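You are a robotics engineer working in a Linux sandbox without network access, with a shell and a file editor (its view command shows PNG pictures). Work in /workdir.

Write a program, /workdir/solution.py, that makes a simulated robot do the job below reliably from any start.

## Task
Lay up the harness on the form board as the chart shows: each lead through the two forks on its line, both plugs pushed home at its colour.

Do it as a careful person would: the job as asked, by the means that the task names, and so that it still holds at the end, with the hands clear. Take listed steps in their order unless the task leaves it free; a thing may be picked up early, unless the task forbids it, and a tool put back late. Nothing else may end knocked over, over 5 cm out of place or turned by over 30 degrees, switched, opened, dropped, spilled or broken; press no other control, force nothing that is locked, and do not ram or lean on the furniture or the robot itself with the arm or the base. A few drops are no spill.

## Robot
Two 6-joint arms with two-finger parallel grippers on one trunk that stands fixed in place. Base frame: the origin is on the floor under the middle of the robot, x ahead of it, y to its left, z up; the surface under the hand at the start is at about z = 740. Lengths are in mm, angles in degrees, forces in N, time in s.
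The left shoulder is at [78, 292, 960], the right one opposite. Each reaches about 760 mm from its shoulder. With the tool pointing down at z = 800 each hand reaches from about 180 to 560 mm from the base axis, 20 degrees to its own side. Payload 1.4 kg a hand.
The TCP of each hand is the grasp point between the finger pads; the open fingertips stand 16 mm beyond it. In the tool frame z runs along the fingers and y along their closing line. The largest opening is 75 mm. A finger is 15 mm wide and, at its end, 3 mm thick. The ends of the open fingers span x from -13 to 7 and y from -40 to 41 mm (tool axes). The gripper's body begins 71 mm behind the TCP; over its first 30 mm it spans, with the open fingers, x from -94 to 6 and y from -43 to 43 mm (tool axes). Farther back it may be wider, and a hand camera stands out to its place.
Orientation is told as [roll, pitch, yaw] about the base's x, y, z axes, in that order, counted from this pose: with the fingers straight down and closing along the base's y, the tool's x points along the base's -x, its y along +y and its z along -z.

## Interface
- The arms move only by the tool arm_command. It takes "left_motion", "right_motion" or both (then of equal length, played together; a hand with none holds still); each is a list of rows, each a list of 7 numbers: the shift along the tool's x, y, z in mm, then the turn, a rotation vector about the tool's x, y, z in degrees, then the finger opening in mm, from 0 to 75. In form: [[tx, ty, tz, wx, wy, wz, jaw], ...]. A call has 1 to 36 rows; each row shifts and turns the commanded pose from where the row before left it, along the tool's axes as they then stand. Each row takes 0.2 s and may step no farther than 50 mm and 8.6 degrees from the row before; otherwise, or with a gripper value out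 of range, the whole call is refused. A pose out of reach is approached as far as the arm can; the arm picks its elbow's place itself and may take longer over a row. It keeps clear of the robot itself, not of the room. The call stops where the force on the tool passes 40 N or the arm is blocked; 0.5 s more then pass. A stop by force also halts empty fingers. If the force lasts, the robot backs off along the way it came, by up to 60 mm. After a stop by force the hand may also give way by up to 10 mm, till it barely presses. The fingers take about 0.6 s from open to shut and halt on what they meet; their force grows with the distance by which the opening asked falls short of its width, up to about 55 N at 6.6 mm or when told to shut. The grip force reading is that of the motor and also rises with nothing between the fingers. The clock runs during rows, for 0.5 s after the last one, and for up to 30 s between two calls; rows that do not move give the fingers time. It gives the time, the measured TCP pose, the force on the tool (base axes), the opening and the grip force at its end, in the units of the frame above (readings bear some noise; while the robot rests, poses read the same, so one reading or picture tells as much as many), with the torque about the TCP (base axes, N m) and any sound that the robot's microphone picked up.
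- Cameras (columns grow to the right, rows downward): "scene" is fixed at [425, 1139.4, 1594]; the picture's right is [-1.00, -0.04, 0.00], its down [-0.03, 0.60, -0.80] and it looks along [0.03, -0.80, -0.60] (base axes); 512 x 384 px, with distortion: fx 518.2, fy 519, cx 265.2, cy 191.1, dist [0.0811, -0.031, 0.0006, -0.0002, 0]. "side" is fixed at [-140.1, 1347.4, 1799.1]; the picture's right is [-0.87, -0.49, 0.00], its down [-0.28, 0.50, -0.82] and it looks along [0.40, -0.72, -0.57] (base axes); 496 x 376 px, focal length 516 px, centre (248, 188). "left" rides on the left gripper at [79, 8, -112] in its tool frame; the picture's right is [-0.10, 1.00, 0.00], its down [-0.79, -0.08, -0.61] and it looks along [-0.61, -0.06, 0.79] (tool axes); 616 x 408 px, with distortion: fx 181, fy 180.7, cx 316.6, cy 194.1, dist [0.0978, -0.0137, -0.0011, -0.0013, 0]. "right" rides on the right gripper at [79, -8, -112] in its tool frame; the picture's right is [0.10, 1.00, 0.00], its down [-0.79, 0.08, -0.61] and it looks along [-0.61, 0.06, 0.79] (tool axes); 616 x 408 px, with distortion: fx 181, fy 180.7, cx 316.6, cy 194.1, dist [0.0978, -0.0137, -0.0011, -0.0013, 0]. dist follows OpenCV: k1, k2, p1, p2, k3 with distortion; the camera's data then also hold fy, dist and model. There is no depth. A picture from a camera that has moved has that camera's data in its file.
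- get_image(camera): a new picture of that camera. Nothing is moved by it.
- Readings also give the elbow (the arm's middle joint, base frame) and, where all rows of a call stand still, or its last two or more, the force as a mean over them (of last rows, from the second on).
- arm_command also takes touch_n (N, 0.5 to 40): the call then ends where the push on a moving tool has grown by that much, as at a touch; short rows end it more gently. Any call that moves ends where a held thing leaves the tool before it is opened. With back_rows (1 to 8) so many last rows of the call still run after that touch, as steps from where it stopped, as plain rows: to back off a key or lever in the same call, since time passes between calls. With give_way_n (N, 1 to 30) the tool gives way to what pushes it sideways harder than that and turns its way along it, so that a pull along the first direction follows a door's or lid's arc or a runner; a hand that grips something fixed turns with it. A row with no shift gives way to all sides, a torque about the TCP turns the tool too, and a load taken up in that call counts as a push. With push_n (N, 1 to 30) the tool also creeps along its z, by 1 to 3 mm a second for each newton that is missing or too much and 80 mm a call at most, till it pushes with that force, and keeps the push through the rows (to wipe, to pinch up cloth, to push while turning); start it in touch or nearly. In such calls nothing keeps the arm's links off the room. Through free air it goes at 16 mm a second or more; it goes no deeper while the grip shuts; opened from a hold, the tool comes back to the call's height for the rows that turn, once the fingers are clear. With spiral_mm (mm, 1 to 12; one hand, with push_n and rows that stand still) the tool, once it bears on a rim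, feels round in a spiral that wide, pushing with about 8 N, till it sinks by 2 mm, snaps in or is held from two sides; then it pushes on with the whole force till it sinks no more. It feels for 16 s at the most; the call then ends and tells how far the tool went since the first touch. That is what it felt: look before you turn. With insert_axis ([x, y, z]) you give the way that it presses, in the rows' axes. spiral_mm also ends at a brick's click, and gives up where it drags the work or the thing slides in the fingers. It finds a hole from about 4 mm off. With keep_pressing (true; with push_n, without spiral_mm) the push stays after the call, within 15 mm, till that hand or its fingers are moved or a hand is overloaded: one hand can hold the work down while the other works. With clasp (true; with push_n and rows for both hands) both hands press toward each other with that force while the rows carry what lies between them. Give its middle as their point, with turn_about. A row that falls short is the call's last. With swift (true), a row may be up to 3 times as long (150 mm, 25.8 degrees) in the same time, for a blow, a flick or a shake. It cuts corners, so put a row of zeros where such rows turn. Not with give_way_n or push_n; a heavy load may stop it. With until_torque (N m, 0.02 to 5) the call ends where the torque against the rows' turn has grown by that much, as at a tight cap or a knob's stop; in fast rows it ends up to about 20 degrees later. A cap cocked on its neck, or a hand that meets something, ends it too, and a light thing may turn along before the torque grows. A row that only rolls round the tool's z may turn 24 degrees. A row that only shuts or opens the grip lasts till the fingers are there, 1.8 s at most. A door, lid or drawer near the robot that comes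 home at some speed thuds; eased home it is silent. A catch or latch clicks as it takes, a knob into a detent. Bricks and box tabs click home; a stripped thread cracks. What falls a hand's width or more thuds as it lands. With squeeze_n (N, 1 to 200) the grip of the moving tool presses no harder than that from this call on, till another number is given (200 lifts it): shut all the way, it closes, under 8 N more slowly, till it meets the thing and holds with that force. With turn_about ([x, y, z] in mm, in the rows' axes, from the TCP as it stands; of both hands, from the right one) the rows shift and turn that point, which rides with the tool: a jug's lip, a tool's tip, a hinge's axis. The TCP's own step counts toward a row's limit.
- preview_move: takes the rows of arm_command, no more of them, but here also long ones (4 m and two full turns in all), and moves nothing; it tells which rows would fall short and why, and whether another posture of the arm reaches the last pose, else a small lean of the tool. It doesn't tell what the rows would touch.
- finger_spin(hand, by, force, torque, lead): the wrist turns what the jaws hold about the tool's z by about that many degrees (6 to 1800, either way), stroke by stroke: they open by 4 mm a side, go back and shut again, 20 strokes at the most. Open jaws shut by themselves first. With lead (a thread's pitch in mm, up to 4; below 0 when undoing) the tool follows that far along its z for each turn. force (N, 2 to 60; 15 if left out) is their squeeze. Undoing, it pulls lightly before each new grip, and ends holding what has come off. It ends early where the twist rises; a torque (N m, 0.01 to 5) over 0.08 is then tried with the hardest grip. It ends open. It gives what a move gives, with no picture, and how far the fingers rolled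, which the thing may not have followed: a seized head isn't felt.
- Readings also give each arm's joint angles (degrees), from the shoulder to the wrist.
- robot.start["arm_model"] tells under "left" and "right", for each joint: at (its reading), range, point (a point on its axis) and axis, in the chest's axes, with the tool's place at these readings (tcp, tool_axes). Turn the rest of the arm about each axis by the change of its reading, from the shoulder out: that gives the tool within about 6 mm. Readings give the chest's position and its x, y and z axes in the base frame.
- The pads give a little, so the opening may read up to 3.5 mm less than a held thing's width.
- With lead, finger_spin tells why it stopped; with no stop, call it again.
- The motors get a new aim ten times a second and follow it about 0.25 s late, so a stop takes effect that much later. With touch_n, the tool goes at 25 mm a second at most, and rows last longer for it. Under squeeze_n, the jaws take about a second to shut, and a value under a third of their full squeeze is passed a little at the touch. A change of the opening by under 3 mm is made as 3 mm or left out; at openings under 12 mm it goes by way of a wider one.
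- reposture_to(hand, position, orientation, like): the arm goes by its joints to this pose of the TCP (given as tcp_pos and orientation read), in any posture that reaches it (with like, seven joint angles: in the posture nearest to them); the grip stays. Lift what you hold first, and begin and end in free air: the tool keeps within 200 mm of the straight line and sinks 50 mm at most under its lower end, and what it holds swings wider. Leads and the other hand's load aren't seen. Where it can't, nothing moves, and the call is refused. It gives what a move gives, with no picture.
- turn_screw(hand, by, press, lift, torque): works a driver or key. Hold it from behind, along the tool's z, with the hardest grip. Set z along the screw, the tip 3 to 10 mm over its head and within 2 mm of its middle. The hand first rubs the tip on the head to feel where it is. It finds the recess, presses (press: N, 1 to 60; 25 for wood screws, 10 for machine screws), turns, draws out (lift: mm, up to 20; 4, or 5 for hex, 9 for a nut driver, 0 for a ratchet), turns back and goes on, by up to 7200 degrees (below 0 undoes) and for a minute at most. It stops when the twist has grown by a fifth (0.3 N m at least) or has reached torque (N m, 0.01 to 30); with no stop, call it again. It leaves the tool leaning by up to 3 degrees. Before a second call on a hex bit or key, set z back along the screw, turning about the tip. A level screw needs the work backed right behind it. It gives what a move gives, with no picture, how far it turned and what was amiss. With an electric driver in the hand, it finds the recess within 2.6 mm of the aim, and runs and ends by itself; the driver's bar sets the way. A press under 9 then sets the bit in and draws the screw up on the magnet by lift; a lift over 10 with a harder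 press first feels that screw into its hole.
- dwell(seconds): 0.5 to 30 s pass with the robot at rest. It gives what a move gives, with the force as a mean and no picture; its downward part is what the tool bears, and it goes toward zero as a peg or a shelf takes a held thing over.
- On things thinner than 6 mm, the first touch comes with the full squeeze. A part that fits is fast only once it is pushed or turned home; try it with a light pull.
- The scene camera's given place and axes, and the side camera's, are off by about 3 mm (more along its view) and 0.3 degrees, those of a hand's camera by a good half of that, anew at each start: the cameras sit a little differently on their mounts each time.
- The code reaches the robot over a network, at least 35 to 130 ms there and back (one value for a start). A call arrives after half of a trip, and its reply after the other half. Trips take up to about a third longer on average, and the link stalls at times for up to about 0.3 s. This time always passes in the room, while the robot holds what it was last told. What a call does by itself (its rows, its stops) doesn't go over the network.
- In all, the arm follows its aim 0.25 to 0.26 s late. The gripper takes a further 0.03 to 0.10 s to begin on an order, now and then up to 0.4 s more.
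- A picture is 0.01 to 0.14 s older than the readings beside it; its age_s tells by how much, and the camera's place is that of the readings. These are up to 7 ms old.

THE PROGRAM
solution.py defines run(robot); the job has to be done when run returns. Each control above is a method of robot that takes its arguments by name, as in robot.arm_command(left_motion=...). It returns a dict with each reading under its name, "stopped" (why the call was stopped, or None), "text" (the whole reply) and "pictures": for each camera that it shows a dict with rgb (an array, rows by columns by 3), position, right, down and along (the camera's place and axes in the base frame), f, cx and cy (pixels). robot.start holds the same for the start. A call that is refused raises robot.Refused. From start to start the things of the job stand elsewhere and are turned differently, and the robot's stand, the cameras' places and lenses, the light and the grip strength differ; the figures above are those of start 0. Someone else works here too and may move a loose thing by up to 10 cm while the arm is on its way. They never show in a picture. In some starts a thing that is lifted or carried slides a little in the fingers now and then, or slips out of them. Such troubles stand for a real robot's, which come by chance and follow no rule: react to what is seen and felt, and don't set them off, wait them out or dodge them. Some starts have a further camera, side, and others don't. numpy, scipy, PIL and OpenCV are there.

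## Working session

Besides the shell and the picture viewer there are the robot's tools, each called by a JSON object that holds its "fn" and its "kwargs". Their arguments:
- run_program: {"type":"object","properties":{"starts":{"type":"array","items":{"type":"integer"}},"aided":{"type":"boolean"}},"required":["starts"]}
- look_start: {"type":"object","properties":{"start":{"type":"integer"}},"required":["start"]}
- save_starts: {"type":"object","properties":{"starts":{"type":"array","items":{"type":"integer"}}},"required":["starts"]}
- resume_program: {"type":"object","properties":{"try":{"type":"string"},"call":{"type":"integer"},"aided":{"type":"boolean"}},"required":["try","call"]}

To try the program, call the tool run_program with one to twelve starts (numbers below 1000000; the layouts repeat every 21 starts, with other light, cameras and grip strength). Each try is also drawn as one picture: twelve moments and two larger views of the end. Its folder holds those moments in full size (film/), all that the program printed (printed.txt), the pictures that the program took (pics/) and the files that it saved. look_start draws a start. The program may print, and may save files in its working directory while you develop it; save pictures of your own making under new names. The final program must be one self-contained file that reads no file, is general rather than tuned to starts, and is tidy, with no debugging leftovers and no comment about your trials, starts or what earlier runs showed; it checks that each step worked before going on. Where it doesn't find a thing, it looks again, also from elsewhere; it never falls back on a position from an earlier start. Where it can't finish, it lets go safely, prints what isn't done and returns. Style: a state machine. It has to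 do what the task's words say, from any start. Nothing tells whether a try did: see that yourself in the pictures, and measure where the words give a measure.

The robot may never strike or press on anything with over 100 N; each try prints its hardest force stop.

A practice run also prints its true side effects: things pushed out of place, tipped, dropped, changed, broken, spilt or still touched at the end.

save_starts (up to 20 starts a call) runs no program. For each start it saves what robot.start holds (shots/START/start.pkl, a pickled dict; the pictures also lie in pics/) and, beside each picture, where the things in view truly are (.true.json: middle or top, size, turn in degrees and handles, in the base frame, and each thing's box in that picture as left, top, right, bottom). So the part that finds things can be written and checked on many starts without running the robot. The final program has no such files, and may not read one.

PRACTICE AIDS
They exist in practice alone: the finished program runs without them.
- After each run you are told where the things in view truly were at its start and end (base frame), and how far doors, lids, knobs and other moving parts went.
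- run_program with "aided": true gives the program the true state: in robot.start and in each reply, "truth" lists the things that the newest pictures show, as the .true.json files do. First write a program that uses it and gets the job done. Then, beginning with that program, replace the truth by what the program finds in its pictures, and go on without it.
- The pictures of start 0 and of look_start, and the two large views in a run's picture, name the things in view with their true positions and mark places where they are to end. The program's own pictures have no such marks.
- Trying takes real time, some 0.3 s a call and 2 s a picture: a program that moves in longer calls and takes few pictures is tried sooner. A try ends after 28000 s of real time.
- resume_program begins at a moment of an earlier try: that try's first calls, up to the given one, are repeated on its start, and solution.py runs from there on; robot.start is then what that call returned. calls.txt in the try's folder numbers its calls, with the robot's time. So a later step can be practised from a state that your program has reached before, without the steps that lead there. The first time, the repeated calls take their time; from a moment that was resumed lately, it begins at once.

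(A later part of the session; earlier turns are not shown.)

```bash
cd /workdir; cat src/c_*.py
```

```text
# ---------------------------------------------------------------- pictures

def sample(image, points):
    """Bilinear values of an image at pixel positions of any shape (..., 2)."""
    flat = np.asarray(points, np.float32).reshape(-1, 2)
    count = len(flat)
    grid = np.resize(flat, (count // 1000 + 1, 1000, 2)) if count else np.zeros((1, 1, 2), np.float32)
    values = cv2.remap(image, grid, None, cv2.INTER_LINEAR, borderMode=cv2.BORDER_REPLICATE)
    return values.reshape(-1, *image.shape[2:])[:count].reshape(*np.shape(points)[:-1], *image.shape[2:])


def best_peaks(response, offsets, floor, spread):
    """For each row the strongest peak near offset 0: its offset, and whether there is one."""
    mid, before, after = response[:, 1:-1], response[:, :-2], response[:, 2:]
    worth = np.where((mid >= before) & (mid > after) & (mid > np.reshape(floor, (-1, 1))), mid, 0)
    worth = worth * np.exp(-0.5 * (offsets[1:-1] / spread) ** 2)
    i, rows = worth.argmax(1), np.arange(len(worth))
    b, m, a = before[rows, i], mid[rows, i], after[rows, i]
    fine = 0.5 * (b - a) / np.minimum(b - 2 * m + a, -1e-9)
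    return offsets[i + 1] + np.clip(fine, -1, 1) * (offsets[1] - offsets[0]), worth[rows, i] > 0


def robust_step(residuals, state, centre, weights, scale):
    """One Gauss-Newton step on residuals(state), drawn towards centre; gives the new state and its covariance."""
    r = residuals(state)
    jac = np.stack([(residuals(state + 0.01 * e) - r) / 0.01 for e in np.eye(len(state))], 1)
    w = 4 / (1 + (r / scale) ** 2) ** 2
    covariance = np.linalg.inv(jac.T @ (jac * w[:, None]) + np.diag(weights))
    return state - covariance @ (jac.T @ (w * r) + weights * (state - centre)), covariance


class View:
    """A picture with its camera. The camera's pose (x right, y down, z along) is refined against the board."""

    def __init__(self, picture, usual_white=np.zeros(3)):
        u, _, vt = np.linalg.svd(np.array([picture["right"], picture["down"], picture["along"]], float).T)
        self.camera = pose(picture["position"], u @ vt)
        self.focal = np.array([picture["f"], picture.get("fy", picture["f"])], float)
        self.centre = np.array([picture["cx"], picture["cy"]], float)
        self.dist = np.asarray(picture.get("dist", np.zeros(5)), float)
        rgb = np.asarray(picture["rgb"], np.float32)
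        self.size = np.array(rgb.shape[1::-1])
        brightest = np.median(rgb[rgb.min(2) >= np.percentile(rgb.min(2), 97)], 0)
        self.white = brightest if brightest.sum() > 0.85 * usual_white.sum() else usual_white
        self.rgb = rgb / self.white.astype(np.float32)
        self.raw = rgb  # trace
        r, g, b = self.rgb.transpose(2, 0, 1)
        self.maps = {"red": np.maximum(0, r - g - 0.25 * np.maximum(g - b, 0)) / 0.6,
                     "green": np.maximum(0, g - r - 0.4 * np.maximum(b - g, 0)) / 0.35,
                     "blue": np.maximum(0, b - g - 0.08) / 0.4,
                     "yellow": np.maximum(0, np.minimum(r, g) - b) / 0.65,
                     "white": self.rgb.min(2), "grey": self.rgb.mean(2)}
        self.blocked, self.fingers = np.zeros(rgb.shape[:2], bool), np.zeros(rgb.shape[:2], np.float32)
        self.purities = {}

    def purity(self, colour):
        """From 0 to 1, how surely each pixel has a lead's colour, be it lit or shaded."""
        if colour not in self.purities:
            r, g, b = self.rgb.transpose(2, 0, 1)
            lead, low, high = {"red": (r - np.maximum(g, b) - 2 * np.maximum(g - b - 0.05, 0), 0.2, 0.45),
                               "green": (g - np.maximum(r, b), 0.1, 0.3),
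                               "blue": (b - np.maximum(r, g), 0.27, 0.42),
                               "yellow": (np.minimum(r, g) - b - np.abs(r - 1.1 * g), 0.15, 0.4)}[colour]
            self.purities[colour] = np.clip((lead / (self.rgb.max(2) + 0.06) - low) / (high - low), 0, 1)
        return self.purities[colour]

    def project(self, points, camera=None):
        camera = self.camera if camera is None else camera
        q = (np.asarray(points, float) - camera[:3, 3]) @ camera[:3, :3]
        depth = np.maximum(q[..., 2], 1e-3)
        x, y = np.clip(q[..., 0] / depth, -3, 3), np.clip(q[..., 1] / depth, -3, 3)
        k1, k2, p1, p2, k3 = self.dist
        r2 = x * x + y * y
        radial = 1 + r2 * (k1 + r2 * (k2 + r2 * k3))
        uv = np.stack([x * radial + 2 * p1 * x * y + p2 * (r2 + 2 * x * x),
                       y * radial + p1 * (r2 + 2 * y * y) + 2 * p2 * x * y], -1) * self.focal + self.centre
        corner = np.sum((self.size / 2 / self.focal) ** 2)
        return np.where(((q[..., 2] < 5) | (r2 > 1.2 * corner))[..., None], -1e3, uv)

    def rays(self, pixels):
        matrix = np.array([[self.focal[0], 0, self.centre[0]], [0, self.focal[1], self.centre[1]], [0, 0, 1]])
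        xy = cv2.undistortPoints(np.asarray(pixels, float).reshape(-1, 1, 2), matrix, self.dist)[:, 0]
        return np.c_[xy, np.ones(len(xy))] @ self.camera[:3, :3].T

    def open_at(self, pixels, border=3):
        """Whether pixels lie in the picture and clear of the robot."""
        inside = np.all((pixels > border) & (pixels < self.size - 1 - border), -1)
        u, v = np.moveaxis(np.clip(np.round(pixels), 0, self.size - 1).astype(int), -1, 0)
        return inside & ~self.blocked[v, u]

    def block_gripper(self):
        """Marks the hand's own dark fingers and body in a hand camera's picture."""
        zone = np.zeros(self.blocked.shape, np.uint8)
        outline = np.array([(-62, -32), (62, -32), (168, 70), (100, 215), (-100, 215), (-168, 70)])
        cv2.fillPoly(zone, [np.round(outline * self.focal / 181 + self.centre).astype(np.int32)], 1)
        smooth = cv2.blur(self.rgb, (3, 3))
        dark = (smooth.max(2) < 0.36) & (np.ptp(smooth, axis=2) < 0.06)
        self.fingers = cv2.morphologyEx(zone & dark, cv2.MORPH_OPEN, np.ones((3, 3), np.uint8)).astype(np.float32)
        self.blocked = cv2.dilate(self.fingers.astype(np.uint8), np.ones((5, 5), np.uint8)) > 0

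    # ---- the board

    def match_board(self, camera, span):
        """Looks across each visible mark for its line or edge. The camera is given in the board's frame."""
        uv = self.project(MARK_POINT, camera)
        along = unit(self.project(MARK_POINT + MARK_ALONG, camera) - uv)
        normal = along[:, ::-1] * (-1, 1)
        scale = np.sum((self.project(MARK_POINT + MARK_SIDE, camera) - uv) * normal, 1)
        normal, scale = normal * np.sign(scale)[:, None], np.abs(scale)
        sight = camera[:3, 3] - MARK_POINT
        use = self.open_at(uv) & (scale > 0.12) & (scale < 20)
        use &= ~ray_hits_boxes(MARK_POINT, sight, HOUSINGS + [[1.0], [-1.0]], 1)
        use &= ~((MARK_KIND == "hole") & ((sight[:, 1] * MARK_POINT[:, 1] > 0) | (scale < 0.7)))
        use &= ~((MARK_KIND == "foot") & (scale < 0.6))
        index = np.flatnonzero(use)
        offsets = np.arange(-span - 4, span + 4.01, 0.5)
        points = uv[index, None] + offsets[:, None] * normal[index, None]
        profiles = np.zeros(points.shape[:2], np.float32)
        for colour in set(MARK_COLOUR[index]):
            rows = MARK_COLOUR[index] == colour
            profiles[rows] = sample(self.maps[colour], points[rows])
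        is_line = MARK_KIND[index] == "line"
        inner = offsets[7:-7]
        sigma = np.where(is_line, np.clip(1.3 * scale[index], 0.75, 3), 1.0)[:, None, None]
        s = (offsets[None, None] - inner[None, :, None]) / sigma
        kernel = np.where(is_line[:, None, None], 0.2 * (1 - s * s), 0.5 * s) * np.exp(-0.5 * s * s) / sigma
        response = np.einsum("nij,nj->ni", kernel - kernel.mean(2, keepdims=True), profiles)
        floor = np.where(is_line, 0.035, np.where(np.isin(MARK_KIND[index], ("hole", "foot")), 0.1, 0.22))
        found, ok = best_peaks(response, inner, floor, 0.8 * span)
        return index[ok], (uv[index] + found[:, None] * normal[index])[ok], normal[index][ok], len(index)

    def coarse_turn(self, frame, mount, extent):
        """The turn of the camera's carrier that lays the board's coloured marks best on their colours."""
        coloured = np.isin(MARK_COLOUR, COLOURS)
        points = (MARK_POINT + 3 * MARK_SIDE * (MARK_KIND == "label")[:, None])[coloured]
        layer = np.array([COLOURS.index(c) for c in MARK_COLOUR[coloured]])
        distance = np.stack([cv2.distanceTransform((self.maps[c] < 0.35).astype(np.uint8), cv2.DIST_L2, 3)
                             for c in COLOURS])
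        best = np.zeros(3)
        for stride, count in ((2.0, int(np.ceil(extent / 2))), (1.0, 1)):
            near = np.exp(-0.5 * (np.minimum(distance, 99) / (2.5 * stride)) ** 2)
            scores = []
            for cell in itertools.product(range(-count, count + 1), repeat=3):
                angles = best + stride * np.array(cell)
                uv = self.project(points, nudged(frame, np.r_[0, 0, 0, angles]) @ mount)
                seen = self.open_at(uv, 0)
                u, v = np.round(uv[seen]).astype(int).T
                scores.append((near[layer[seen], v, u].sum() + 0.5 * np.sum(~seen) - 0.05 * angles @ angles, *angles))
            best = np.array(max(scores)[1:])
        return best

    def fit_board(self, frame, mount, spread, start=np.zeros(6), spans=(9, 7, 5, 3, 2.5, 2.5)):
        """Refines frame (in the board's frame), which carries the camera at mount.

        Gives the step found, its covariance, and the counts of marks that fit and that should show."""
        state, weights = np.array(start, float), 1 / np.asarray(spread, float) ** 2
        covariance, fitting, shown = np.diag(1 / weights), 0, 0
        for span in spans:
            index, found, normal, shown = self.match_board(nudged(frame, state) @ mount, span)
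            if len(index) < 12:
                return state, covariance, 0, shown

            def residuals(x):
                return np.sum((self.project(MARK_POINT[index], nudged(frame, x) @ mount) - found) * normal, 1)

            for _ in range(3):
                state, covariance = robust_step(residuals, state, 0, weights, span / 2.5)
            fitting = int(np.sum(np.abs(residuals(state)) < 0.7))
        return state, covariance, fitting, shown

    # ---- plugs

    def plug_edges(self, plug, board):
        """Points (plug frame) on the plug's visible edges, their pixels, normals there, and which are on its outline.

        The others are where the nose begins and where its dark tip does. A normal points outwards or forwards."""
        eye = apply(inv(plug), self.camera[:3, 3])
        edges = [(np.array([x, y, z * np.sign(eye[2])]), X, Y, 0 * Y, 0, False)
                 for half, y, z in NOSE_LINES for x in np.linspace(-half, half, 8)]
        for (low, high), rounding, ways in zip(PLUG_BOXES, (BODY_ROUNDING, NOSE_ROUNDING), ((0, 1, 2), (1,))):
            middle, half = (low + high) / 2, (high - low) / 2
            for k, si, sj in itertools.product(ways, (-1, 1), (-1, 1)):
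                ni, nj, way = si * np.eye(3)[k - 1], sj * np.eye(3)[k - 2], np.eye(3)[k]
                edge = middle + (ni + nj) * half
                if (ni @ (eye - edge)) * (nj @ (eye - edge)) < 0:
                    edges += [(edge + t * way, way, ni + nj, ni + nj, rounding, True)
                              for t in np.linspace(1.5 - half[k], half[k] - 1.5, int(half[k] * 0.7) + 1)]
        points, along, outward, corner, rounding, outline = map(np.array, zip(*edges))
        across = unit(np.cross(along, eye - points))
        across *= np.sign(np.sum(across * outward, 1))[:, None]
        free = ~ray_hits_boxes(points + 1.5 * unit(eye - points), eye - points, PLUG_BOXES)
        for gap in (0.5, 2.0):
            free &= ~outline | ~ray_hits_boxes(eye, points + gap * across - eye, PLUG_BOXES)
        points = points + rounding[:, None] * (across - corner)
        on_board = apply(inv(board) @ plug, points)
        free &= ~ray_hits_boxes(on_board, apply(inv(board), self.camera[:3, 3]) - on_board, HOUSINGS + [[-1.5], [1.5]], 1)
        uv = self.project(apply(plug, points))
        normal = unit(self.project(apply(plug, points + along)) - uv)[:, ::-1] * (-1, 1)
        normal *= np.sign(np.sum((self.project(apply(plug, points + across)) - uv) * normal, 1))[:, None]
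        free &= np.all((uv > 3) & (uv < self.size - 4), 1)
        for side in (-1.5, 1.5):
            free &= sample(self.fingers, uv + side * normal) < 0.5 + (side > 0)
        return points[free], uv[free], normal[free], outline[free]

    def match_plug(self, plug, board, colour, span):
        """Looks across the plug's outline for the edge of its colour, and across its nose for the shade at both ends."""
        points, uv, normal, outline = self.plug_edges(plug, board)
        uv = uv + 0.7 * normal * outline[:, None]
        offsets = np.arange(-span - 3, span + 3.01, 0.5)
        lines = uv[:, None] + offsets[:, None] * normal[:, None]
        pure, light = sample(self.purity(colour), lines), sample(self.rgb, lines).max(2)
        s = offsets[None] - offsets[5:-5, None]
        falling, dip = (-0.5 * s * np.exp(-0.5 * s * s)).T, ((3 * s * s - 1) * np.exp(-1.5 * s * s)).T
        at_tip = points[:, 1:2] > NOSE_TIP[1] - 1
        shading = np.where(at_tip, light @ (-s * np.exp(-s * s)).T, 3 * light @ (dip - dip.mean(0)))
        shading *= pure @ np.abs(falling) > np.where(at_tip, 0.7, 1.3)
        found, ok = best_peaks(np.where(outline[:, None], pure @ falling, 4.5 * shading), offsets[5:-5], 0.35, 0.8 * span)
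        edge = uv + found[:, None] * normal
        close = np.arange(-2.5, 2.51, 0.25)
        for _ in range(3):
            colours = sample(self.rgb, edge[:, None] + close[:, None] * normal[:, None])
            own, other = colours[:, :3].mean(1), colours[:, -3:].mean(1)
            share = np.einsum("nij,nj->ni", colours - other[:, None], own - other) / (norm(own - other)[:, None] ** 2 + 1e-6)
            edge += (np.clip((np.clip(share, -0.1, 1.1).mean(1) - 0.5) * 5.25, -1, 1) * outline)[:, None] * normal
        ok &= outline | (span < 5)
        return points[ok], edge[ok], normal[ok], outline[ok], np.sum(outline)

    def fit_plug(self, board, colour, guess, spread, pivot=np.zeros(3), spans=(8, 6, 4, 3, 2.5, 2.5)):
        """Refines a plug's pose by its edges, within spread along and about its own axes through pivot.

        Gives the pose and the share of the outline that fits."""
        def moved(x):
            return guess @ nudged(pose(pivot), x[:6]) @ pose(-pivot)

        state, weights, share = np.zeros(7), 1 / np.r_[spread, 0.6] ** 2, 0.0
        for span in spans:
            points, found, normal, outline, shown = self.match_plug(moved(state), board, colour, span)
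            if np.sum(outline) < 8:
                return guess, 0.0

            def residuals(x):
                return np.sum((self.project(apply(moved(x), points)) - found) * normal, 1) + x[6] * outline

            for _ in range(3):
                state, _ = robust_step(residuals, state, 0, weights, span / 2.2)
            share = np.sum(np.abs(residuals(state)[outline]) < 0.8) / max(shown, 20)
        return moved(state), share


def fingertips(views, mount, opening):
    """The point between the open fingers' tips (tool frame), or None unless both have shown against the board."""
    brightest, view, pixels, zoom = np.max([v.maps["grey"] for v in views], 0), views[0], [], 4
    window = np.stack(np.meshgrid(np.arange(-12 * zoom, 12 * zoom), np.arange(-8 * zoom, 12 * zoom)), -1) / zoom
    for side in (-1, 1):
        grid = view.project([FINGER_EDGE, side * (opening / 2 + 1.5), FINGERTIP], mount) + window
        patch = sample(brightest, grid)
        ground = np.median(patch[:8 * zoom])
        finger = patch < (ground + patch.min()) / 2
        top = len(finger) - np.argmax(finger[::-1].sum(1) < 2 * zoom)
        tip = finger[top:top + 3 * zoom]
        if ground < 0.6 or len(tip) < 3 * zoom or np.ptp(np.nonzero(tip)[1]) > 8 * zoom:
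            return None
        pixels.append(grid[top:top + 3 * zoom][tip].mean(0))
    rays = view.rays(pixels) @ view.camera[:3, :3] @ mount[:3, :3].T
    lengths = np.linalg.lstsq(np.c_[-rays[0], rays[1]], (opening + 1.5) * Y, rcond=None)[0]
    return mount[:3, 3] + lengths @ rays / 2
```

```bash
cd /workdir; cat src/d_*.py src/e_*.py
```

```text
# ---------------------------------------------------------------- the arms

CAMERA_MOUNT = {"left": pose((79.2, 8.1, -112.3), turn((-28.46, -31.37, 91.75))),
                "right": pose((78.6, -8.0, -112.5), turn((-30.59, -27.72, 81.12)))}
# Where fingertips() puts the tips when a camera sits exactly on its mount.
TIPS_SEEN = np.array([6.5, 0.0, 9.0])
# N m for a radian, and the share of a joint's give that its motor doesn't read.
JOINT_STIFFNESS = np.array([73.0, 73.0, 73.0, 9.5, 9.5, 9.5])
JOINT_FLEX = np.array([0.1, 0.1, 0.1, 0.055, 0.055, 0.055])
# How far friction lets each joint trail its command, in degrees.
JOINT_PLAY = np.array([0.16, 0.75, 0.36, 0.25, 0.33, 0.25])


class PoseError:
    """Gaussian-process estimate of the step from a hand's read pose to its true one, learnt from board sightings."""

    def __init__(self, chain):
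        self.chain, self.sightings, self.weights = chain, [], None

    def describe(self, read, moment):
        q = self.chain.solve(read)[0]
        jac = self.chain.jacobian(q)
        basis = np.zeros((6, 21))
        basis[3:, :6] = 2.0 * jac[3:]
        basis[:, 6:12] = 0.3 * jac
        basis[:3, 12:15], basis[3:, 15:18] = 8.0 * np.eye(3), 0.4 * np.eye(3)
        basis[:3, 18:] = 1.5 * read[:3, :3]
        place = np.r_[read[:3, 3], 150 * read[:3, 0], 250 * read[:3, 2]]
        return basis, place, moment

    @staticmethod
    def kernel(first, second):
        (basis_a, place_a, time_a), (basis_b, place_b, time_b) = (map(np.array, zip(*s)) for s in (first, second))
        far = norm(place_a[:, None] - place_b[None])
        smooth = np.exp(-0.5 * (far / 250) ** 2)
        local = np.exp(-far / 60 - np.abs(time_a[:, None] - time_b[None]) / 12)
        return (basis_a.reshape(-1, 21) @ basis_b.reshape(-1, 21).T
                + np.kron(smooth, np.diag([4, 4, 4, 0.5, 0.5, 0.5])) + np.kron(local, np.diag([1, 1, 1, 0.1, 0.1, 0.1])))

    def add(self, read, moment, step, covariance):
        self.sightings.append((self.describe(read, moment), step, covariance))
        if len(self.sightings) > 36:
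            places = np.array([s[0][1] for s in self.sightings])
            gaps = norm(places[:, None] - places[None]) + 1e6 * np.tri(len(places))
            del self.sightings[int(gaps[:-6].min(1).argmin())]
        self.known = [s[0] for s in self.sightings]
        gram = self.kernel(self.known, self.known)
        for i, (_, _, noise) in enumerate(self.sightings):
            gram[6 * i:6 * i + 6, 6 * i:6 * i + 6] += noise + 1e-4 * np.eye(6)
        self.inverse = np.linalg.inv(gram)
        self.weights = self.inverse @ np.concatenate([s[1] for s in self.sightings])

    def predict(self, read, moment, with_spread=False):
        here = [self.describe(read, moment)]
        if self.weights is None:
            step, covariance = np.zeros(6), self.kernel(here, here)
        else:
            link = self.kernel(here, self.known)
            step = link @ self.weights
            covariance = self.kernel(here, here) - link @ self.inverse @ link.T if with_spread else None
        return (step, np.sqrt(np.abs(np.diag(covariance)))) if with_spread else step


class Arm:
    """One arm: what it reads, what it was last told, and where its tool truly is."""

    def __init__(self, side, start):
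        joints = start["arm_model"][side]["point"]
        base = np.array(start["chest position"]) + [joints[0][0], joints[0][1], joints[1][2]]
        self.side, self.mount, self.outward = side, CAMERA_MOUNT[side], Y if side == "left" else -Y
        self.chain = Chain(base, 1 if side == "right" else -1)
        self.error, self.white = PoseError(self.chain), np.zeros(3)
        self.take(start)
        self.command, self.jaw, self.adrift = self.read, WIDEST, True
        self.sag, self.sense = np.zeros(6), np.zeros(6)

    def take(self, reply):
        angles = Rotation.from_euler("xyz", reply[self.side + "_orientation"], degrees=True)
        self.read = pose(reply[self.side + "_tcp_pos"], angles.as_matrix() @ DOWN)
        self.q = np.delete(reply[self.side + "_joint angles"], 2)
        self.force = np.array(reply[self.side + "_contact_force"])  # trace
        self.width, self.time = reply[self.side + "_gripper_width"], reply["time"]

    @property
    def tool(self):
        return nudged(self.read, self.error.predict(self.read, self.time))

    def as_read(self, tool):
        """The pose that the arm reads when its tool truly stands at the given one."""
        return nudged(tool, -self.error.predict(tool, self.time))

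    @property
    def aim(self):
        """The commanded joint angles."""
        return self.chain.solve(self.command)[0]

    def command_for(self, angles):
        low, high = (JOINT_RANGE + [0.7, -0.7]).T
        return self.chain.forward(np.clip(angles, np.maximum(low, [-360, -360, FOREARM_ANGLE + 12, -360, 0, -360]), high))

    def path(self, start, goal, count):
        """Joint angles from one read pose to another: along a straight line, or directly where that is out of reach."""
        step, shares = step_between(start, goal), np.arange(1, count + 1) / count
        q0, q1 = self.chain.solve(start)[0], self.chain.solve(goal)[0]
        poses = [nudged(start, step * share) for share in shares]
        angles = [self.chain.solve(p)[0] for p in poses]
        if np.abs(np.diff([q0] + angles, axis=0)).max() < 20 and all(self.chain.margin(p) > 1 for p in poses):
            return angles
        return [q0 + (q1 - q0) * share for share in shares]

    def course(self, angles):
        """Commands that take the joints through rows of angles, each joint led by its sag and its play."""
        commands, before = [], self.q
        for q in angles:
            moving = np.abs(q - before) > 0.15
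            self.sense, before = np.where(moving, np.sign(q - before), self.sense), np.where(moving, q, before)
            commands.append(self.command_for(q + self.sag + JOINT_PLAY * self.sense))
        return commands

    def yield_to(self, force, point):
        """How far the soft joints give (degrees) when a point of the tool presses with a force."""
        lever = self.chain.jacobian(self.q, apply(self.read, point))[:3] / np.radians(1) / 1000
        return np.degrees(lever.T @ force / JOINT_STIFFNESS)

    def joint_step(self, step, point):
        """The change of the joints that moves a point of the tool by a small step; the sticky shoulder rests."""
        weights = np.array([1, 1, 1, 0.6, 0.6, 0.6])
        jac = self.chain.jacobian(self.q, apply(self.read, point)) * weights[:, None]
        return np.linalg.solve(jac.T @ jac + np.diag([0.02, 1e4, 0.05, 0.02, 0.02, 0.02]), jac.T @ (weights * step))


class Rig:
    """The robot's two arms and its cameras."""

    def __init__(self, robot):
        self.robot = robot
        self.arms = [Arm(side, robot.start) for side in ("left", "right")]
        self.board, self.snapped = None, False
        self.fixed = {name: None for name in ("scene", "side") if name in robot.start["pictures"]}

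    def play(self, paths):
        """Sends each arm its list of commanded poses; tells whether all rows ran.

        After a stop, both arms go on from where they have come to rest."""
        length = max(len(p) for p in paths.values())
        stages = [{arm: arm.command for arm in paths}]
        for i in range(length):
            before = stages[-1]
            steps = {arm: step_between(before[arm], path[min(i, len(path) - 1)]) for arm, path in paths.items()}
            count = int(max(max(norm(s[:3]) / 48, norm(s[3:]) / 8.4) for s in steps.values())) + 1
            stages += [{arm: nudged(before[arm], steps[arm] * (k + 1) / count) for arm in paths} for k in range(count)]
        for first in range(1, len(stages), 36):
            motions = {}
            for arm in paths:
                rows = motions[arm.side + "_motion"] = []
                for stage in stages[first:first + 36]:
                    step = inv(arm.command) @ stage[arm]
                    rows.append([*step[:3, 3].tolist(), *turn_of(step[:3, :3]).tolist(), float(arm.jaw)])
                    arm.command = stage[arm]
            if not self.send(**motions):
                self.send(**{arm.side + "_motion": [[0, 0, 0, 0, 0, 0, float(arm.jaw)]] * 4 for arm in paths})
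                for arm in self.arms:
                    arm.command, arm.sag, arm.adrift = arm.read, np.zeros(6), True
                return False
        return True

    def send(self, **motions):
        reply = self.robot.arm_command(**motions)
        self.snapped |= "snap" in str(reply.get("heard"))
        for arm in self.arms:
            arm.take(reply)
        return not reply["stopped"] and "out of reach" not in reply["text"]

    def reposture(self, arm, angles):
        """Sends an arm by its joints to given angles. That also settles its command, which a stop leaves adrift."""
        command = arm.command_for(angles)
        orientation = Rotation.from_matrix(command[:3, :3] @ DOWN).as_euler("xyz", degrees=True)
        try:
            reply = self.robot.reposture_to(hand=arm.side, position=command[:3, 3].tolist(), orientation=orientation.tolist(),
                                            like=np.insert(angles, 2, 0).tolist())
        except self.robot.Refused as e:
            trace("refused", None, e)
            return
        arm.take(reply)
        arm.adrift = bool(reply["stopped"])
        arm.command, arm.sag = arm.read if arm.adrift else command, np.zeros(6)

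    def move(self, *stages, stride=30.0, touching=False):
        """Takes the tools through stages, each a true pose for one arm or both; in free air, notes how they sag."""
        arms = [arm for arm in self.arms if any(arm in stage for stage in stages)]
        for arm in arms:
            if arm.adrift and not touching:
                self.reposture(arm, arm.chain.solve(arm.read)[0])
        places = {arm: arm.read for arm in arms}
        angles = {arm: [arm.chain.solve(arm.read)[0]] * 2 for arm in arms}
        for stage in stages:
            goals = {**places, **{arm: arm.as_read(tool) for arm, tool in stage.items()}}
            steps = [step_between(places[arm], goals[arm]) for arm in arms]
            count = int(max(max(norm(s[:3]), 4.5 * norm(s[3:])) for s in steps) / stride) + 1
            for arm in arms:
                angles[arm] += arm.path(places[arm], goals[arm], count)
            places = goals
        paths = {}
        for arm in arms:
            rows = np.array(angles[arm] + 2 * angles[arm][-1:])
            paths[arm] = arm.course((rows[:-2] + 2 * rows[1:-1] + rows[2:]) / 4 if stride > 8 else rows[2:-1])
        done = self.play(paths)
        for arm in arms:
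            if done and not touching:
                arm.sag = np.clip((arm.sag + arm.aim - arm.q - JOINT_PLAY * arm.sense) / 2, -2, 2)
                arm.adrift |= bool(arm.jaw > 0 and np.abs(arm.sag).max() == 2)
                trace("settle", None, f"{arm.side} sag {arm.sag}")
        return done

    def travel(self, arm, tool):
        """Brings an empty hand over the fittings to a pose."""
        def raised(t):
            return shifted(t, max(0, self.board[2, 3] + 100 - t[2, 3]) * Z)

        near = norm((tool - arm.tool)[:2, 3]) < 25
        stages = [{arm: tool}] if near else [{arm: raised(arm.tool)}, {arm: raised(tool)}, {arm: tool}]
        return self.move(*stages, stride=20 if near else 40)

    def shift_joints(self, arm, *changes):
        """Turns the joints by small angles in turn, taking up the play of those that change their way."""
        aim, commands = arm.aim, []
        for change in changes:
            sense = np.where(np.abs(change) > 0.07, np.sign(change), arm.sense)
            change, arm.sense = change + 0.85 * JOINT_PLAY * (sense - arm.sense), sense
            rows = max(2, int(np.abs(change).max() / 3) + 1)
            commands += [arm.command_for(aim + change * min(1, (i + 1) / rows)) for i in range(rows + 1)]
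            aim = aim + change
        return self.play({arm: commands})

    def set_jaws(self, openings, rows=4):
        for arm, opening in openings.items():
            arm.jaw = opening
        return self.play({arm: [arm.command] * rows for arm in openings})

    def picture(self, camera, usual_white=np.zeros(3)):
        return View(self.robot.get_image(camera=camera)["pictures"][camera], usual_white)

    def overview(self, name):
        """A picture from a fixed camera, placed as the board has shown it to stand."""
        view = self.picture(name)
        if self.fixed[name] is not None:
            view.camera = self.fixed[name]
        return view

    def shoot(self, arm):
        """A picture from a hand at rest, with the pose and the time that the arm read then."""
        for _ in range(4):
            view, before = self.picture(arm.side, arm.white), arm.read
            view.read = arm.read = view.camera @ inv(CAMERA_MOUNT[arm.side])
            if norm((arm.read - before)[:3, 3]) < 1.5:
                break
            trace("moving", None, (arm.read - before)[:3, 3])
        view.time = arm.time
        view.block_gripper()
        return view

    def place(self, arm, view, loaded=False):
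        """Sets a hand's picture right by the board, where that shows; an unloaded arm learns its error from it."""
        step, spread = arm.error.predict(view.read, view.time, True)
        spread = 2 * spread + [1, 1, 1, 0.3, 0.3, 0.3]
        if loaded:
            flex = arm.chain.jacobian(arm.q) @ (JOINT_FLEX * (arm.q - arm.aim))
            step, spread = step + flex, spread + 0.3 * np.abs(flex)
        frame = inv(self.board) @ nudged(view.read, step)

        def starts():
            if spread[3:].max() < 2.5:
                yield np.zeros(6)
            yield np.r_[0, 0, 0, view.coarse_turn(frame, arm.mount, np.clip(1.5 * spread[3:].max(), 2, 8))]
            yield from (np.r_[shift, 0, 0, 0] for shift in (5 * Y, -5 * Y, 5 * X, -5 * X))

        fits = []
        for start in starts():
            fits.append(view.fit_board(frame, arm.mount, spread, start))
            if fits[-1][2] > 0.7 * fits[-1][3]:
                break
        state, covariance, fitting, shown = max(fits, key=lambda fit: fit[2] - 0.3 * fit[3])
        view.placed = fitting >= 25 and fitting > 0.5 * shown
        view.doubt = np.sqrt(covariance[2, 2]) if view.placed else spread[2] / 2
        view.counts = fitting, shown  # trace
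        view.tool = self.board @ nudged(frame, state) if view.placed else nudged(view.read, step)
        if view.placed and not loaded:
            arm.error.add(view.read, view.time, step_between(view.read, view.tool), covariance)
        view.camera = view.tool @ arm.mount
        return view

    def look(self, arm, loaded=False):
        return self.place(arm, self.shoot(arm), loaded)

    def park(self, *arms):
        """Takes empty hands out of the way, each to its own side."""
        for arm in arms:
            tool = pose(np.array([370, 0, 930]) + 480 * arm.outward, turn(-75 * arm.outward[1] * Z) @ DOWN)
            if not (self.travel(arm, tool) or self.travel(arm, tool)):
                self.reposture(arm, arm.chain.solve(tool)[0])


# ---------------------------------------------------------------- grips, reach and clearance

BOOT_WIDTH, FORK_HEIGHT, FORK_HALF_GAP = 7.0, 55.0, 11.5
OBSTACLES = np.vstack([HOUSINGS, [[(-BOARD_HALF[0], -BOARD_HALF[1], -40), (BOARD_HALF[0], BOARD_HALF[1], 0)]],
                       [[(x - 21, y - 5, 0), (x + 21, y + 5, FORK_HEIGHT)] for x, y in FORKS]])


def hand_spheres(opening):
    """Centres (tool frame) and radii that outline the fingers, the gripper's body, its camera and its motor."""
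    spheres = []
    for z in (16, 11, 5, -3, -12, -22, -33, -44, -55, -66):
        thickness = np.interp(-z, (-16, 12, 41, 66), (3, 8.5, 21, 28))
        for x, y in itertools.product(np.linspace(z - 22, FINGER_EDGE, 2 + (16 - z) // 12), (1, 0, -1)):
            spheres.append((x, y * (opening / 2 + thickness), z, 0))
    spheres += [(x, y, -79, 8) for x in np.linspace(-86, -2, 6) for y in np.linspace(-37, 37, 5)]
    spheres += [(86, 0, -120, 38), (35, 0, -135, 25), (-44, 0, -125, 42)]
    spheres = np.array(spheres, float)
    return spheres[:, :3], spheres[:, 3]


HAND_CENTRES, HAND_RADII = hand_spheres(14)


def boot_grip(roll, tilt):
    """The tool's pose in the plug's frame: fingers shut on the round boot, their straight edge behind the body."""
    lean = np.radians([abs(roll), tilt])
    rotation = turn(roll * Y) @ turn(-tilt * X) @ np.array([[0, 1, 0], [1, 0, 0], [0, 0, -1.0]])
    beyond = (BODY_HALF[2] - 1 - (BOOT_WIDTH / 2 + 3) * np.sin(lean[0])) / np.cos(lean[0]) - 6 * abs(np.sin(lean[1]))
    edge = np.array([0, -BODY_HALF[1] - (BODY_HALF[2] if tilt > 0 else beyond) * abs(np.tan(lean[1])), 0])
    return pose(edge - rotation @ [FINGER_EDGE, 0, FINGERTIP - max(beyond, 3.5)], rotation)


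def clearance(chain, board, tool):
    """How far the hand and wrist keep from the board's fittings and the table; the fingertips may come closer."""
    joints = chain.frames(chain.solve(tool)[0])[0]
    centres = apply(inv(board), np.vstack([apply(tool, HAND_CENTRES), joints[3:5], (joints[2] + 2 * joints[3]) / 3]))
    gaps = np.maximum(OBSTACLES[:, 0] - centres[:, None], centres[:, None] - OBSTACLES[:, 1])
    distance = norm(np.maximum(gaps, 0)) + np.minimum(gaps.max(2), 0)
    lying = centres[:, 2] + BOARD_THICKNESS
    tips = np.r_[HAND_CENTRES[:, 2] > 0, False, False, False]
    on_board = gaps[:, len(HOUSINGS), :2].max(1) < -4
    distance[tips & on_board, len(HOUSINGS)] += 8
    lying[tips] += 8
    return float(np.min(np.minimum(distance.min(1), lying) - np.r_[HAND_RADII, 50, 45, 40]))


def room(arm, board, tool):
    """How comfortably an arm stands at a pose: below 0 where it can't reach or would touch something."""
    reach = arm.chain.margin(arm.as_read(tool)) - 3
    return reach if reach < 0 else min(reach, 4 * (clearance(arm.chain, board, tool) - 1.5))


def plan_grip(arm, board, plug, stops=()):
    """The easiest grip on a lying plug that also serves at the stops (plug poses): its cost and the grip, or None."""
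    best, plug = None, shifted(plug, (board[2, 3] + rest_height(apply(inv(board), plug[:3, 3])) + BODY_HALF[2] - plug[2, 3]) * Z)
    rolls, tilts = range(-65, 66, 5), (0, 10, -10) if stops else range(-30, 31, 10)
    if stops:
        serving = [abs(r) for r in rolls if all(room(arm, board, stop @ boot_grip(r, 0)) > 6 for stop in stops)]
        rolls = [r for r in rolls if abs(r) <= max(20, min(serving, default=40))]
    for cost, roll, tilt in sorted((abs(r) + max(0, abs(r) - 30) + 1.5 * abs(t), r, t) for r in rolls for t in tilts):
        if best and cost >= best[0]:
            break
        grip, rooms = boot_grip(roll, tilt), []
        for place in (plug, shifted(plug, 50 * Z), *stops):
            rooms.append(room(arm, board, place @ grip))
            if rooms[-1] < 0:
                break
        cost += 1.5 * max(0, 10 - min(rooms)) + 1.5 * max(0, 18 - min(rooms[2:], default=18))
        if min(rooms) >= 0 and (not best or cost < best[0]):
            best = cost, grip
    return best


def reaching(arm, point):
    """The most upright pose, with the camera to the outside, that brings a tool to a point with ease."""
    way = point - arm.chain.base
    heading, upright = turn(np.degrees(np.arctan2(way[1], way[0])) * Z), turn(-90 * arm.outward[1] * Z) @ DOWN
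    tools = [pose(point, heading @ turn(-lean * Y) @ upright) for lean in range(0, 140, 5)]
    return max(tools, key=lambda tool: min(arm.chain.margin(tool), 14))


def within_reach(arm, point):
    """The point itself, or the nearest one at its height that the arm reaches."""
    for share in np.arange(1, 0.3, -0.025):
        nearer = point + (arm.chain.base - point) * (1 - share, 1 - share, 0)
        if arm.chain.margin(reaching(arm, nearer)) > 9:
            break
    return nearer


def facing(position, way):
    """A level plug's pose with its nose pointing that way."""
    return pose(position, turn(np.degrees(np.arctan2(-way[0], way[1])) * Z))


def socket_poses(colour):
    """Poses (board frame) of a lead's two plugs when they are home."""
    a, _, b, _ = LINES[colour]
    return (facing([a[0], a[1] - BODY_HALF[1], HOLE_HEIGHT], Y), facing([b[0], b[1] + BODY_HALF[1], HOLE_HEIGHT], -Y))


def laying_poses(colour, slack):
    """Poses (board frame) of a lead's plugs that stretch it through both its forks, with so much slack."""
    first, second = (np.r_[FORKS[i], 0] for i in (0, LINES[colour][1]))
    inward = 4 * np.sign(second[0]) * X
    way = unit(second - first - 2 * inward)
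    a = first + inward - 95 * way
    return facing(a + 42 * Z, -way), facing(a + (LEAD_LENGTH[colour] - slack) * way + 52 * Z, way)
```

```bash
cd /workdir; cat src/f_*.py
```

```text
# ---------------------------------------------------------------- finding the board and the plugs

TABLE_HEIGHT = 740.0


def plan_grid(x_range, y_range, z, cell):
    xs, ys = np.arange(*x_range, cell), np.arange(*y_range, cell)
    return np.stack(np.broadcast_arrays(xs[:, None], ys[None], z), -1).astype(float)


def find_board(view):
    """The board's pose as a view shows it; None where it doesn't show."""
    cell, half = 4.0, (65, 95)
    grid = plan_grid((100, 1000), (-800, 800), TABLE_HEIGHT + BOARD_THICKNESS, cell)
    pixels = view.project(grid)
    plan = np.where(view.open_at(pixels), np.minimum(sample(view.maps["white"], pixels), 0.8), 0.3).astype(np.float32)
    local = plan_grid(*[(-h * cell, (h + 0.5) * cell) for h in half], 0, cell)
    guesses = []
    for yaw in range(-24, 25, 3):
        beyond = (np.abs(local @ turn(yaw * Z))[..., :2] - BOARD_HALF).max(-1)
        inside, outside = (beyond < 0) & (beyond > -30), (beyond > 0) & (beyond < 24)
        pattern = (inside / inside.sum() - outside / outside.sum()).astype(np.float32)
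        scores = cv2.matchTemplate(plan, pattern, cv2.TM_CCORR)
        for i, j in np.argwhere(scores >= cv2.dilate(scores, np.ones((9, 9), np.uint8))):
            guesses.append((scores[i, j], pose(grid[i + half[0], j + half[1]], turn(yaw * Z))))
    best, board = 0.4, None
    for _, guess in sorted(guesses, key=lambda g: -g[0])[:6]:
        for along in (0, -25, 25, -50, 50, -75, 75):
            start = guess @ pose(along * Y)
            state, _, fitting, shown = view.fit_board(np.eye(4), inv(start) @ view.camera, (12, 12, 5, 0.3, 0.3, 2),
                                                      spans=(5, 4, 3, 2.5, 2))
            if fitting >= 100 and fitting > best * shown:
                best, board = fitting / shown, start @ inv(nudged(np.eye(4), state))
        if best > 0.5:
            break
    trace("board", None, round(best, 2))
    return board


def rest_height(points):
    """Height of the surface (board frame) under points: the board or the table."""
    return np.where(np.all(np.abs(points[..., :2]) < BOARD_HALF, -1), 0.0, -BOARD_THICKNESS)


def plug_probes():
    """Points in a lying plug's frame that should show its colour, and points around it that should not."""
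    inside = [(x, y, z) for x in (-7, 0, 7) for y in (-11, -4, 4, 11) for z in (-3, 6)]
    inside += [(x, y, 1) for x in (-4, 4) for y in (17, 23)] * 3 + [(0, y, -3) for y in (-28, -34, -40)]
    outside = [(x, y, 0) for x in (-17, 17) for y in (-12, -4, 4, 12)] + [(x, 32, 0) for x in (-6, 0, 6)]
    outside += [(x, y, 0) for x in (-1, 1) for x, y in ((13 * x, 23), (9 * x, -21), (9 * x, -27))] + [(0, -19, 0)] * 2
    return np.array(inside, float), np.array(outside, float)


PROBES_INSIDE, PROBES_OUTSIDE = plug_probes()


def plug_worth(view, colour, places, turns):
    """Up to 1, how much more of a colour shows inside a plug than round it, for each of its places and turns."""
    worth = 0
    for probes, sign in ((PROBES_INSIDE, 1), (PROBES_OUTSIDE, -1)):
        pixels = view.project(places[:, None, None] + np.einsum("tij,pj->tpi", turns, probes))
        seen = view.open_at(pixels, 0)
        worth = worth + sign * np.sum(seen * sample(view.purity(colour), pixels), -1) / np.maximum(seen.sum(-1), 0.7 * len(probes))
    return worth


def find_plugs(view, board, colour):
    """Plugs of a colour that lie on the table or the board: pairs of a worth up to 1 and a pose, best first."""
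    cell = 2.5
    grid = plan_grid((-230, 380), (-700, 700), 0, cell)
    grid[..., 2] = rest_height(grid) + BODY_HALF[2]
    pixels = view.project(apply(board, grid))
    plan = sample(view.purity(colour), pixels) * view.open_at(pixels, 1)
    bulk, around = cv2.blur(plan, (7, 7)), cv2.blur(plan, (33, 33))
    peaks = (bulk > 0.5) & (around < 0.45) & (bulk + 1e-3 >= cv2.dilate(bulk, np.ones((9, 9), np.uint8)))
    count, _, _, middles = cv2.connectedComponentsWithStats(cv2.dilate(peaks.astype(np.uint8), np.ones((3, 3), np.uint8)))
    eye, found = apply(inv(board), view.camera[:3, 3]), []
    turns = np.array([turn(yaw * Z) for yaw in range(0, 360, 10)])
    shifts = plan_grid((-12, 13), (-12, 13), 0, 3).reshape(-1, 3)
    ring = 42 * turns[::2, :, 0] - BODY_HALF[2] * Z
    for j, i in np.round(middles[1:count]).astype(int):
        middle = grid[i, j]
        if ray_hits_boxes(middle, (eye - middle)[None], HOUSINGS + [[2.0], [-2.0]], 1)[0]:
            continue
        on_paper = np.mean(sample(view.maps["white"], view.project(apply(board, middle + ring))) > 0.45) > 0.4
        if on_paper and np.any(np.abs(middle[:2]) > BOARD_HALF + 25):
            continue
        worth = plug_worth(view, colour, apply(board, middle + shifts), board[:3, :3] @ turns)
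        s, t = np.unravel_index(worth.argmax(), worth.shape)
        place = middle + shifts[s]
        place[2] = rest_height(place) + BODY_HALF[2]
        found.append((float(worth[s, t]), board @ pose(place, turns[t])))
    kept = []
    for worth, plug in sorted(found, key=lambda f: -f[0]):
        if worth > 0.4 and all(norm(plug[:3, 3] - other[:3, 3]) > 30 for _, other in kept):
            kept.append((worth, plug))
    return kept


def refind_plug(view, board, colour, guess, reach):
    """The lying plug that a close view shows within reach of a guess, or None.

    Its outline fits nearly as well end for end, so where its colour shows counts too."""
    def fitted(start):
        plug, share = view.fit_plug(board, colour, start, (5, 5, 0.5 + 1.5 * view.doubt, 1, 1, 8))
        return share + plug_worth(view, colour, plug[None, :3, 3], plug[None, :3, :3])[0, 0], share, plug

    fits, rough = [fitted(guess)], []
    if fits[0][1] < 0.88:
        rough = [found for found in find_plugs(view, board, colour) if norm((found[1] - guess)[:3, 3]) < reach][:3]
        fits += [fitted(start) for _, plug in rough for start in (plug, plug @ END_FOR_END)]
    fits.append(fitted(fits[0][2] @ END_FOR_END))
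    _, view.share, plug = max(fits, key=lambda fit: fit[0])
    return plug if view.share > 0.55 else next((plug for worth, plug in rough if worth > 0.85), None)


def likeliest_plugs(sightings, known, length):
    """The loose plugs of a lead that several views agree on best, beside its known plugs; None while in doubt."""
    votes = []
    for _, plug in sorted(itertools.chain(*sightings), key=lambda f: -f[0]):
        others = known + [p for _, p in votes]
        if all(norm(plug[:3, 3] - other[:3, 3]) > 30 for other in others):
            near = [max((w for w, p in found if norm(p[:3, 3] - plug[:3, 3]) < 22), default=0) for found in sightings]
            votes.append((sum(max(0, worth - 0.5) for worth in near), plug))
    choices = []
    for chosen in itertools.combinations([vote for vote in votes if vote[0] > 0.25], 2 - len(known)):
        a, b = known + [plug for _, plug in chosen]
        if norm(a[:3, 3] - b[:3, 3]) < length + 35:
            choices.append((sum(vote for vote, _ in chosen), [plug for _, plug in chosen]))
    return max(choices, key=lambda choice: choice[0])[1] if choices else None


def pointing_away(plug, other, length):
    """A plug's pose, turned end for end if it points at its fellow although the lead between them lies straight."""
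    way = (plug - other)[:3, 3]
    return plug @ END_FOR_END if norm(way) > 0.9 * length and unit(way) @ plug[:3, 1] < -0.3 else plug


def misses_fork(views, board, colour, fork):
    """Whether several views agree that a lead passes a fork elsewhere than between its prongs."""
    places = plan_grid((-70, 71), (2, 80), 0, 2.0)[..., [0, 2, 1]].reshape(-1, 3)
    ways = unit([(x, 1, z) for x in (-1.2, -0.8, -0.4, 0, 0.4, 0.8, 1.2) for z in (-0.4, 0, 0.4)])
    worth = 0
    for side in (-1, 1):
        points = apply(board, np.r_[fork, 0] + places[:, None, None] + side * ways[:, None] * np.arange(0, 16, 4.0)[:, None])
        total, count = 0, 0
        for view in views:
            pixels = view.project(points)
            seen = view.open_at(pixels)
            total, count = total + np.sum(seen * sample(view.purity(colour), pixels), -1), count + np.sum(seen, -1)
        worth = worth + (total / np.maximum(count, 10)).max(1) / 2
    inside = (np.abs(places[:, 0]) < FORK_HALF_GAP) & (places[:, 2] < FORK_HEIGHT - 10)
    trace("fork", None, colour[0], *[f"{worth[m].max():.2f}@{places[m][worth[m].argmax(), 0]:.0f},{places[m][worth[m].argmax(), 2]:.0f}" for m in (inside, ~inside)])
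    return worth[~inside].max() > max(0.5, worth[inside].max() + 0.05)


def best_way(worth):
    """The row, for each column, of the unbroken way across a map that gathers the most worth."""
    totals = [worth[:, 0]]
    for column in worth.T[1:]:
        before = np.pad(totals[-1], 1, constant_values=-np.inf)
        totals.append(column + np.max([before[:-2] - 0.1, before[1:-1], before[2:] - 0.1], 0))
    rows = [int(totals[-1].argmax())]
    for total in totals[-2::-1]:
        near = np.clip(rows[-1] + np.array([0, -1, 1]), 0, len(total) - 1)
        rows.append(near[np.argmax(total[near] - (0, 0.1, 0.1))])
    return np.array(rows[::-1])


def trace_leads(views, board):
    """Follows the loose leads across the table.

    Gives their colours in the order in which they come free (those in front first, upper before lower),
    and the colours of those that run into the chart's fold and out of it again."""
    cell = 1.5
    grid = plan_grid((-230, 300), (-560, 560), 3 - BOARD_THICKNESS, cell)
    points, nearest = apply(board, grid), np.where(np.all(np.abs(grid[..., :2]) < BOARD_HALF + 5, -1), 0, 450.0)
    plans, white, dark = np.zeros((len(COLOURS), *nearest.shape)), np.zeros(nearest.shape), np.zeros(nearest.shape)
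    for view in views:
        pixels, far = view.project(points), norm(points - view.camera[:3, 3])
        better, close = view.open_at(pixels) & (far < nearest), view.open_at(pixels) & (far < 350)
        plans[:, better] = [sample(view.purity(colour), pixels[better]) for colour in COLOURS]
        nearest[better] = far[better]
        rgb = sample(view.rgb, pixels)
        bright = rgb.min(2) > np.maximum(0.42, 0.75 * rgb.max(2))
        white, dark = white + (close & bright), dark + (close & ~bright)
    paper = ((white > dark) & (grid[..., 0] > BOARD_HALF[0] + 45)).astype(np.uint8)
    for operation, size in ((cv2.MORPH_OPEN, 3), (cv2.MORPH_CLOSE, 15)):
        paper = cv2.morphologyEx(paper, operation, np.ones((size, size), np.uint8))
    ranks, caught = {}, set()
    for colour, own in zip(COLOURS, plans):
        others = np.clip(2 * (plans.sum(0) - own) - 1, 0, 1)
        way = best_way(own - others), np.arange(own.shape[1])
        depth = own[way] @ grid[way][:, 0] / (own[way].sum() + 1)
        ranks[colour] = depth > 0, round(others[way].sum()), depth
        bare = cell * np.cumsum(own[way] * (1 - paper[way]))
        hidden = cell * np.sum(paper[way] * (bare > 30) * (bare < bare[-1] - 30))
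        trace("rank", None, colour, round(bare[-1]), round(others[way].sum(), 1), hidden)
        if hidden > 5:
            caught.add(colour)
    return sorted(COLOURS, key=ranks.get), caught
```

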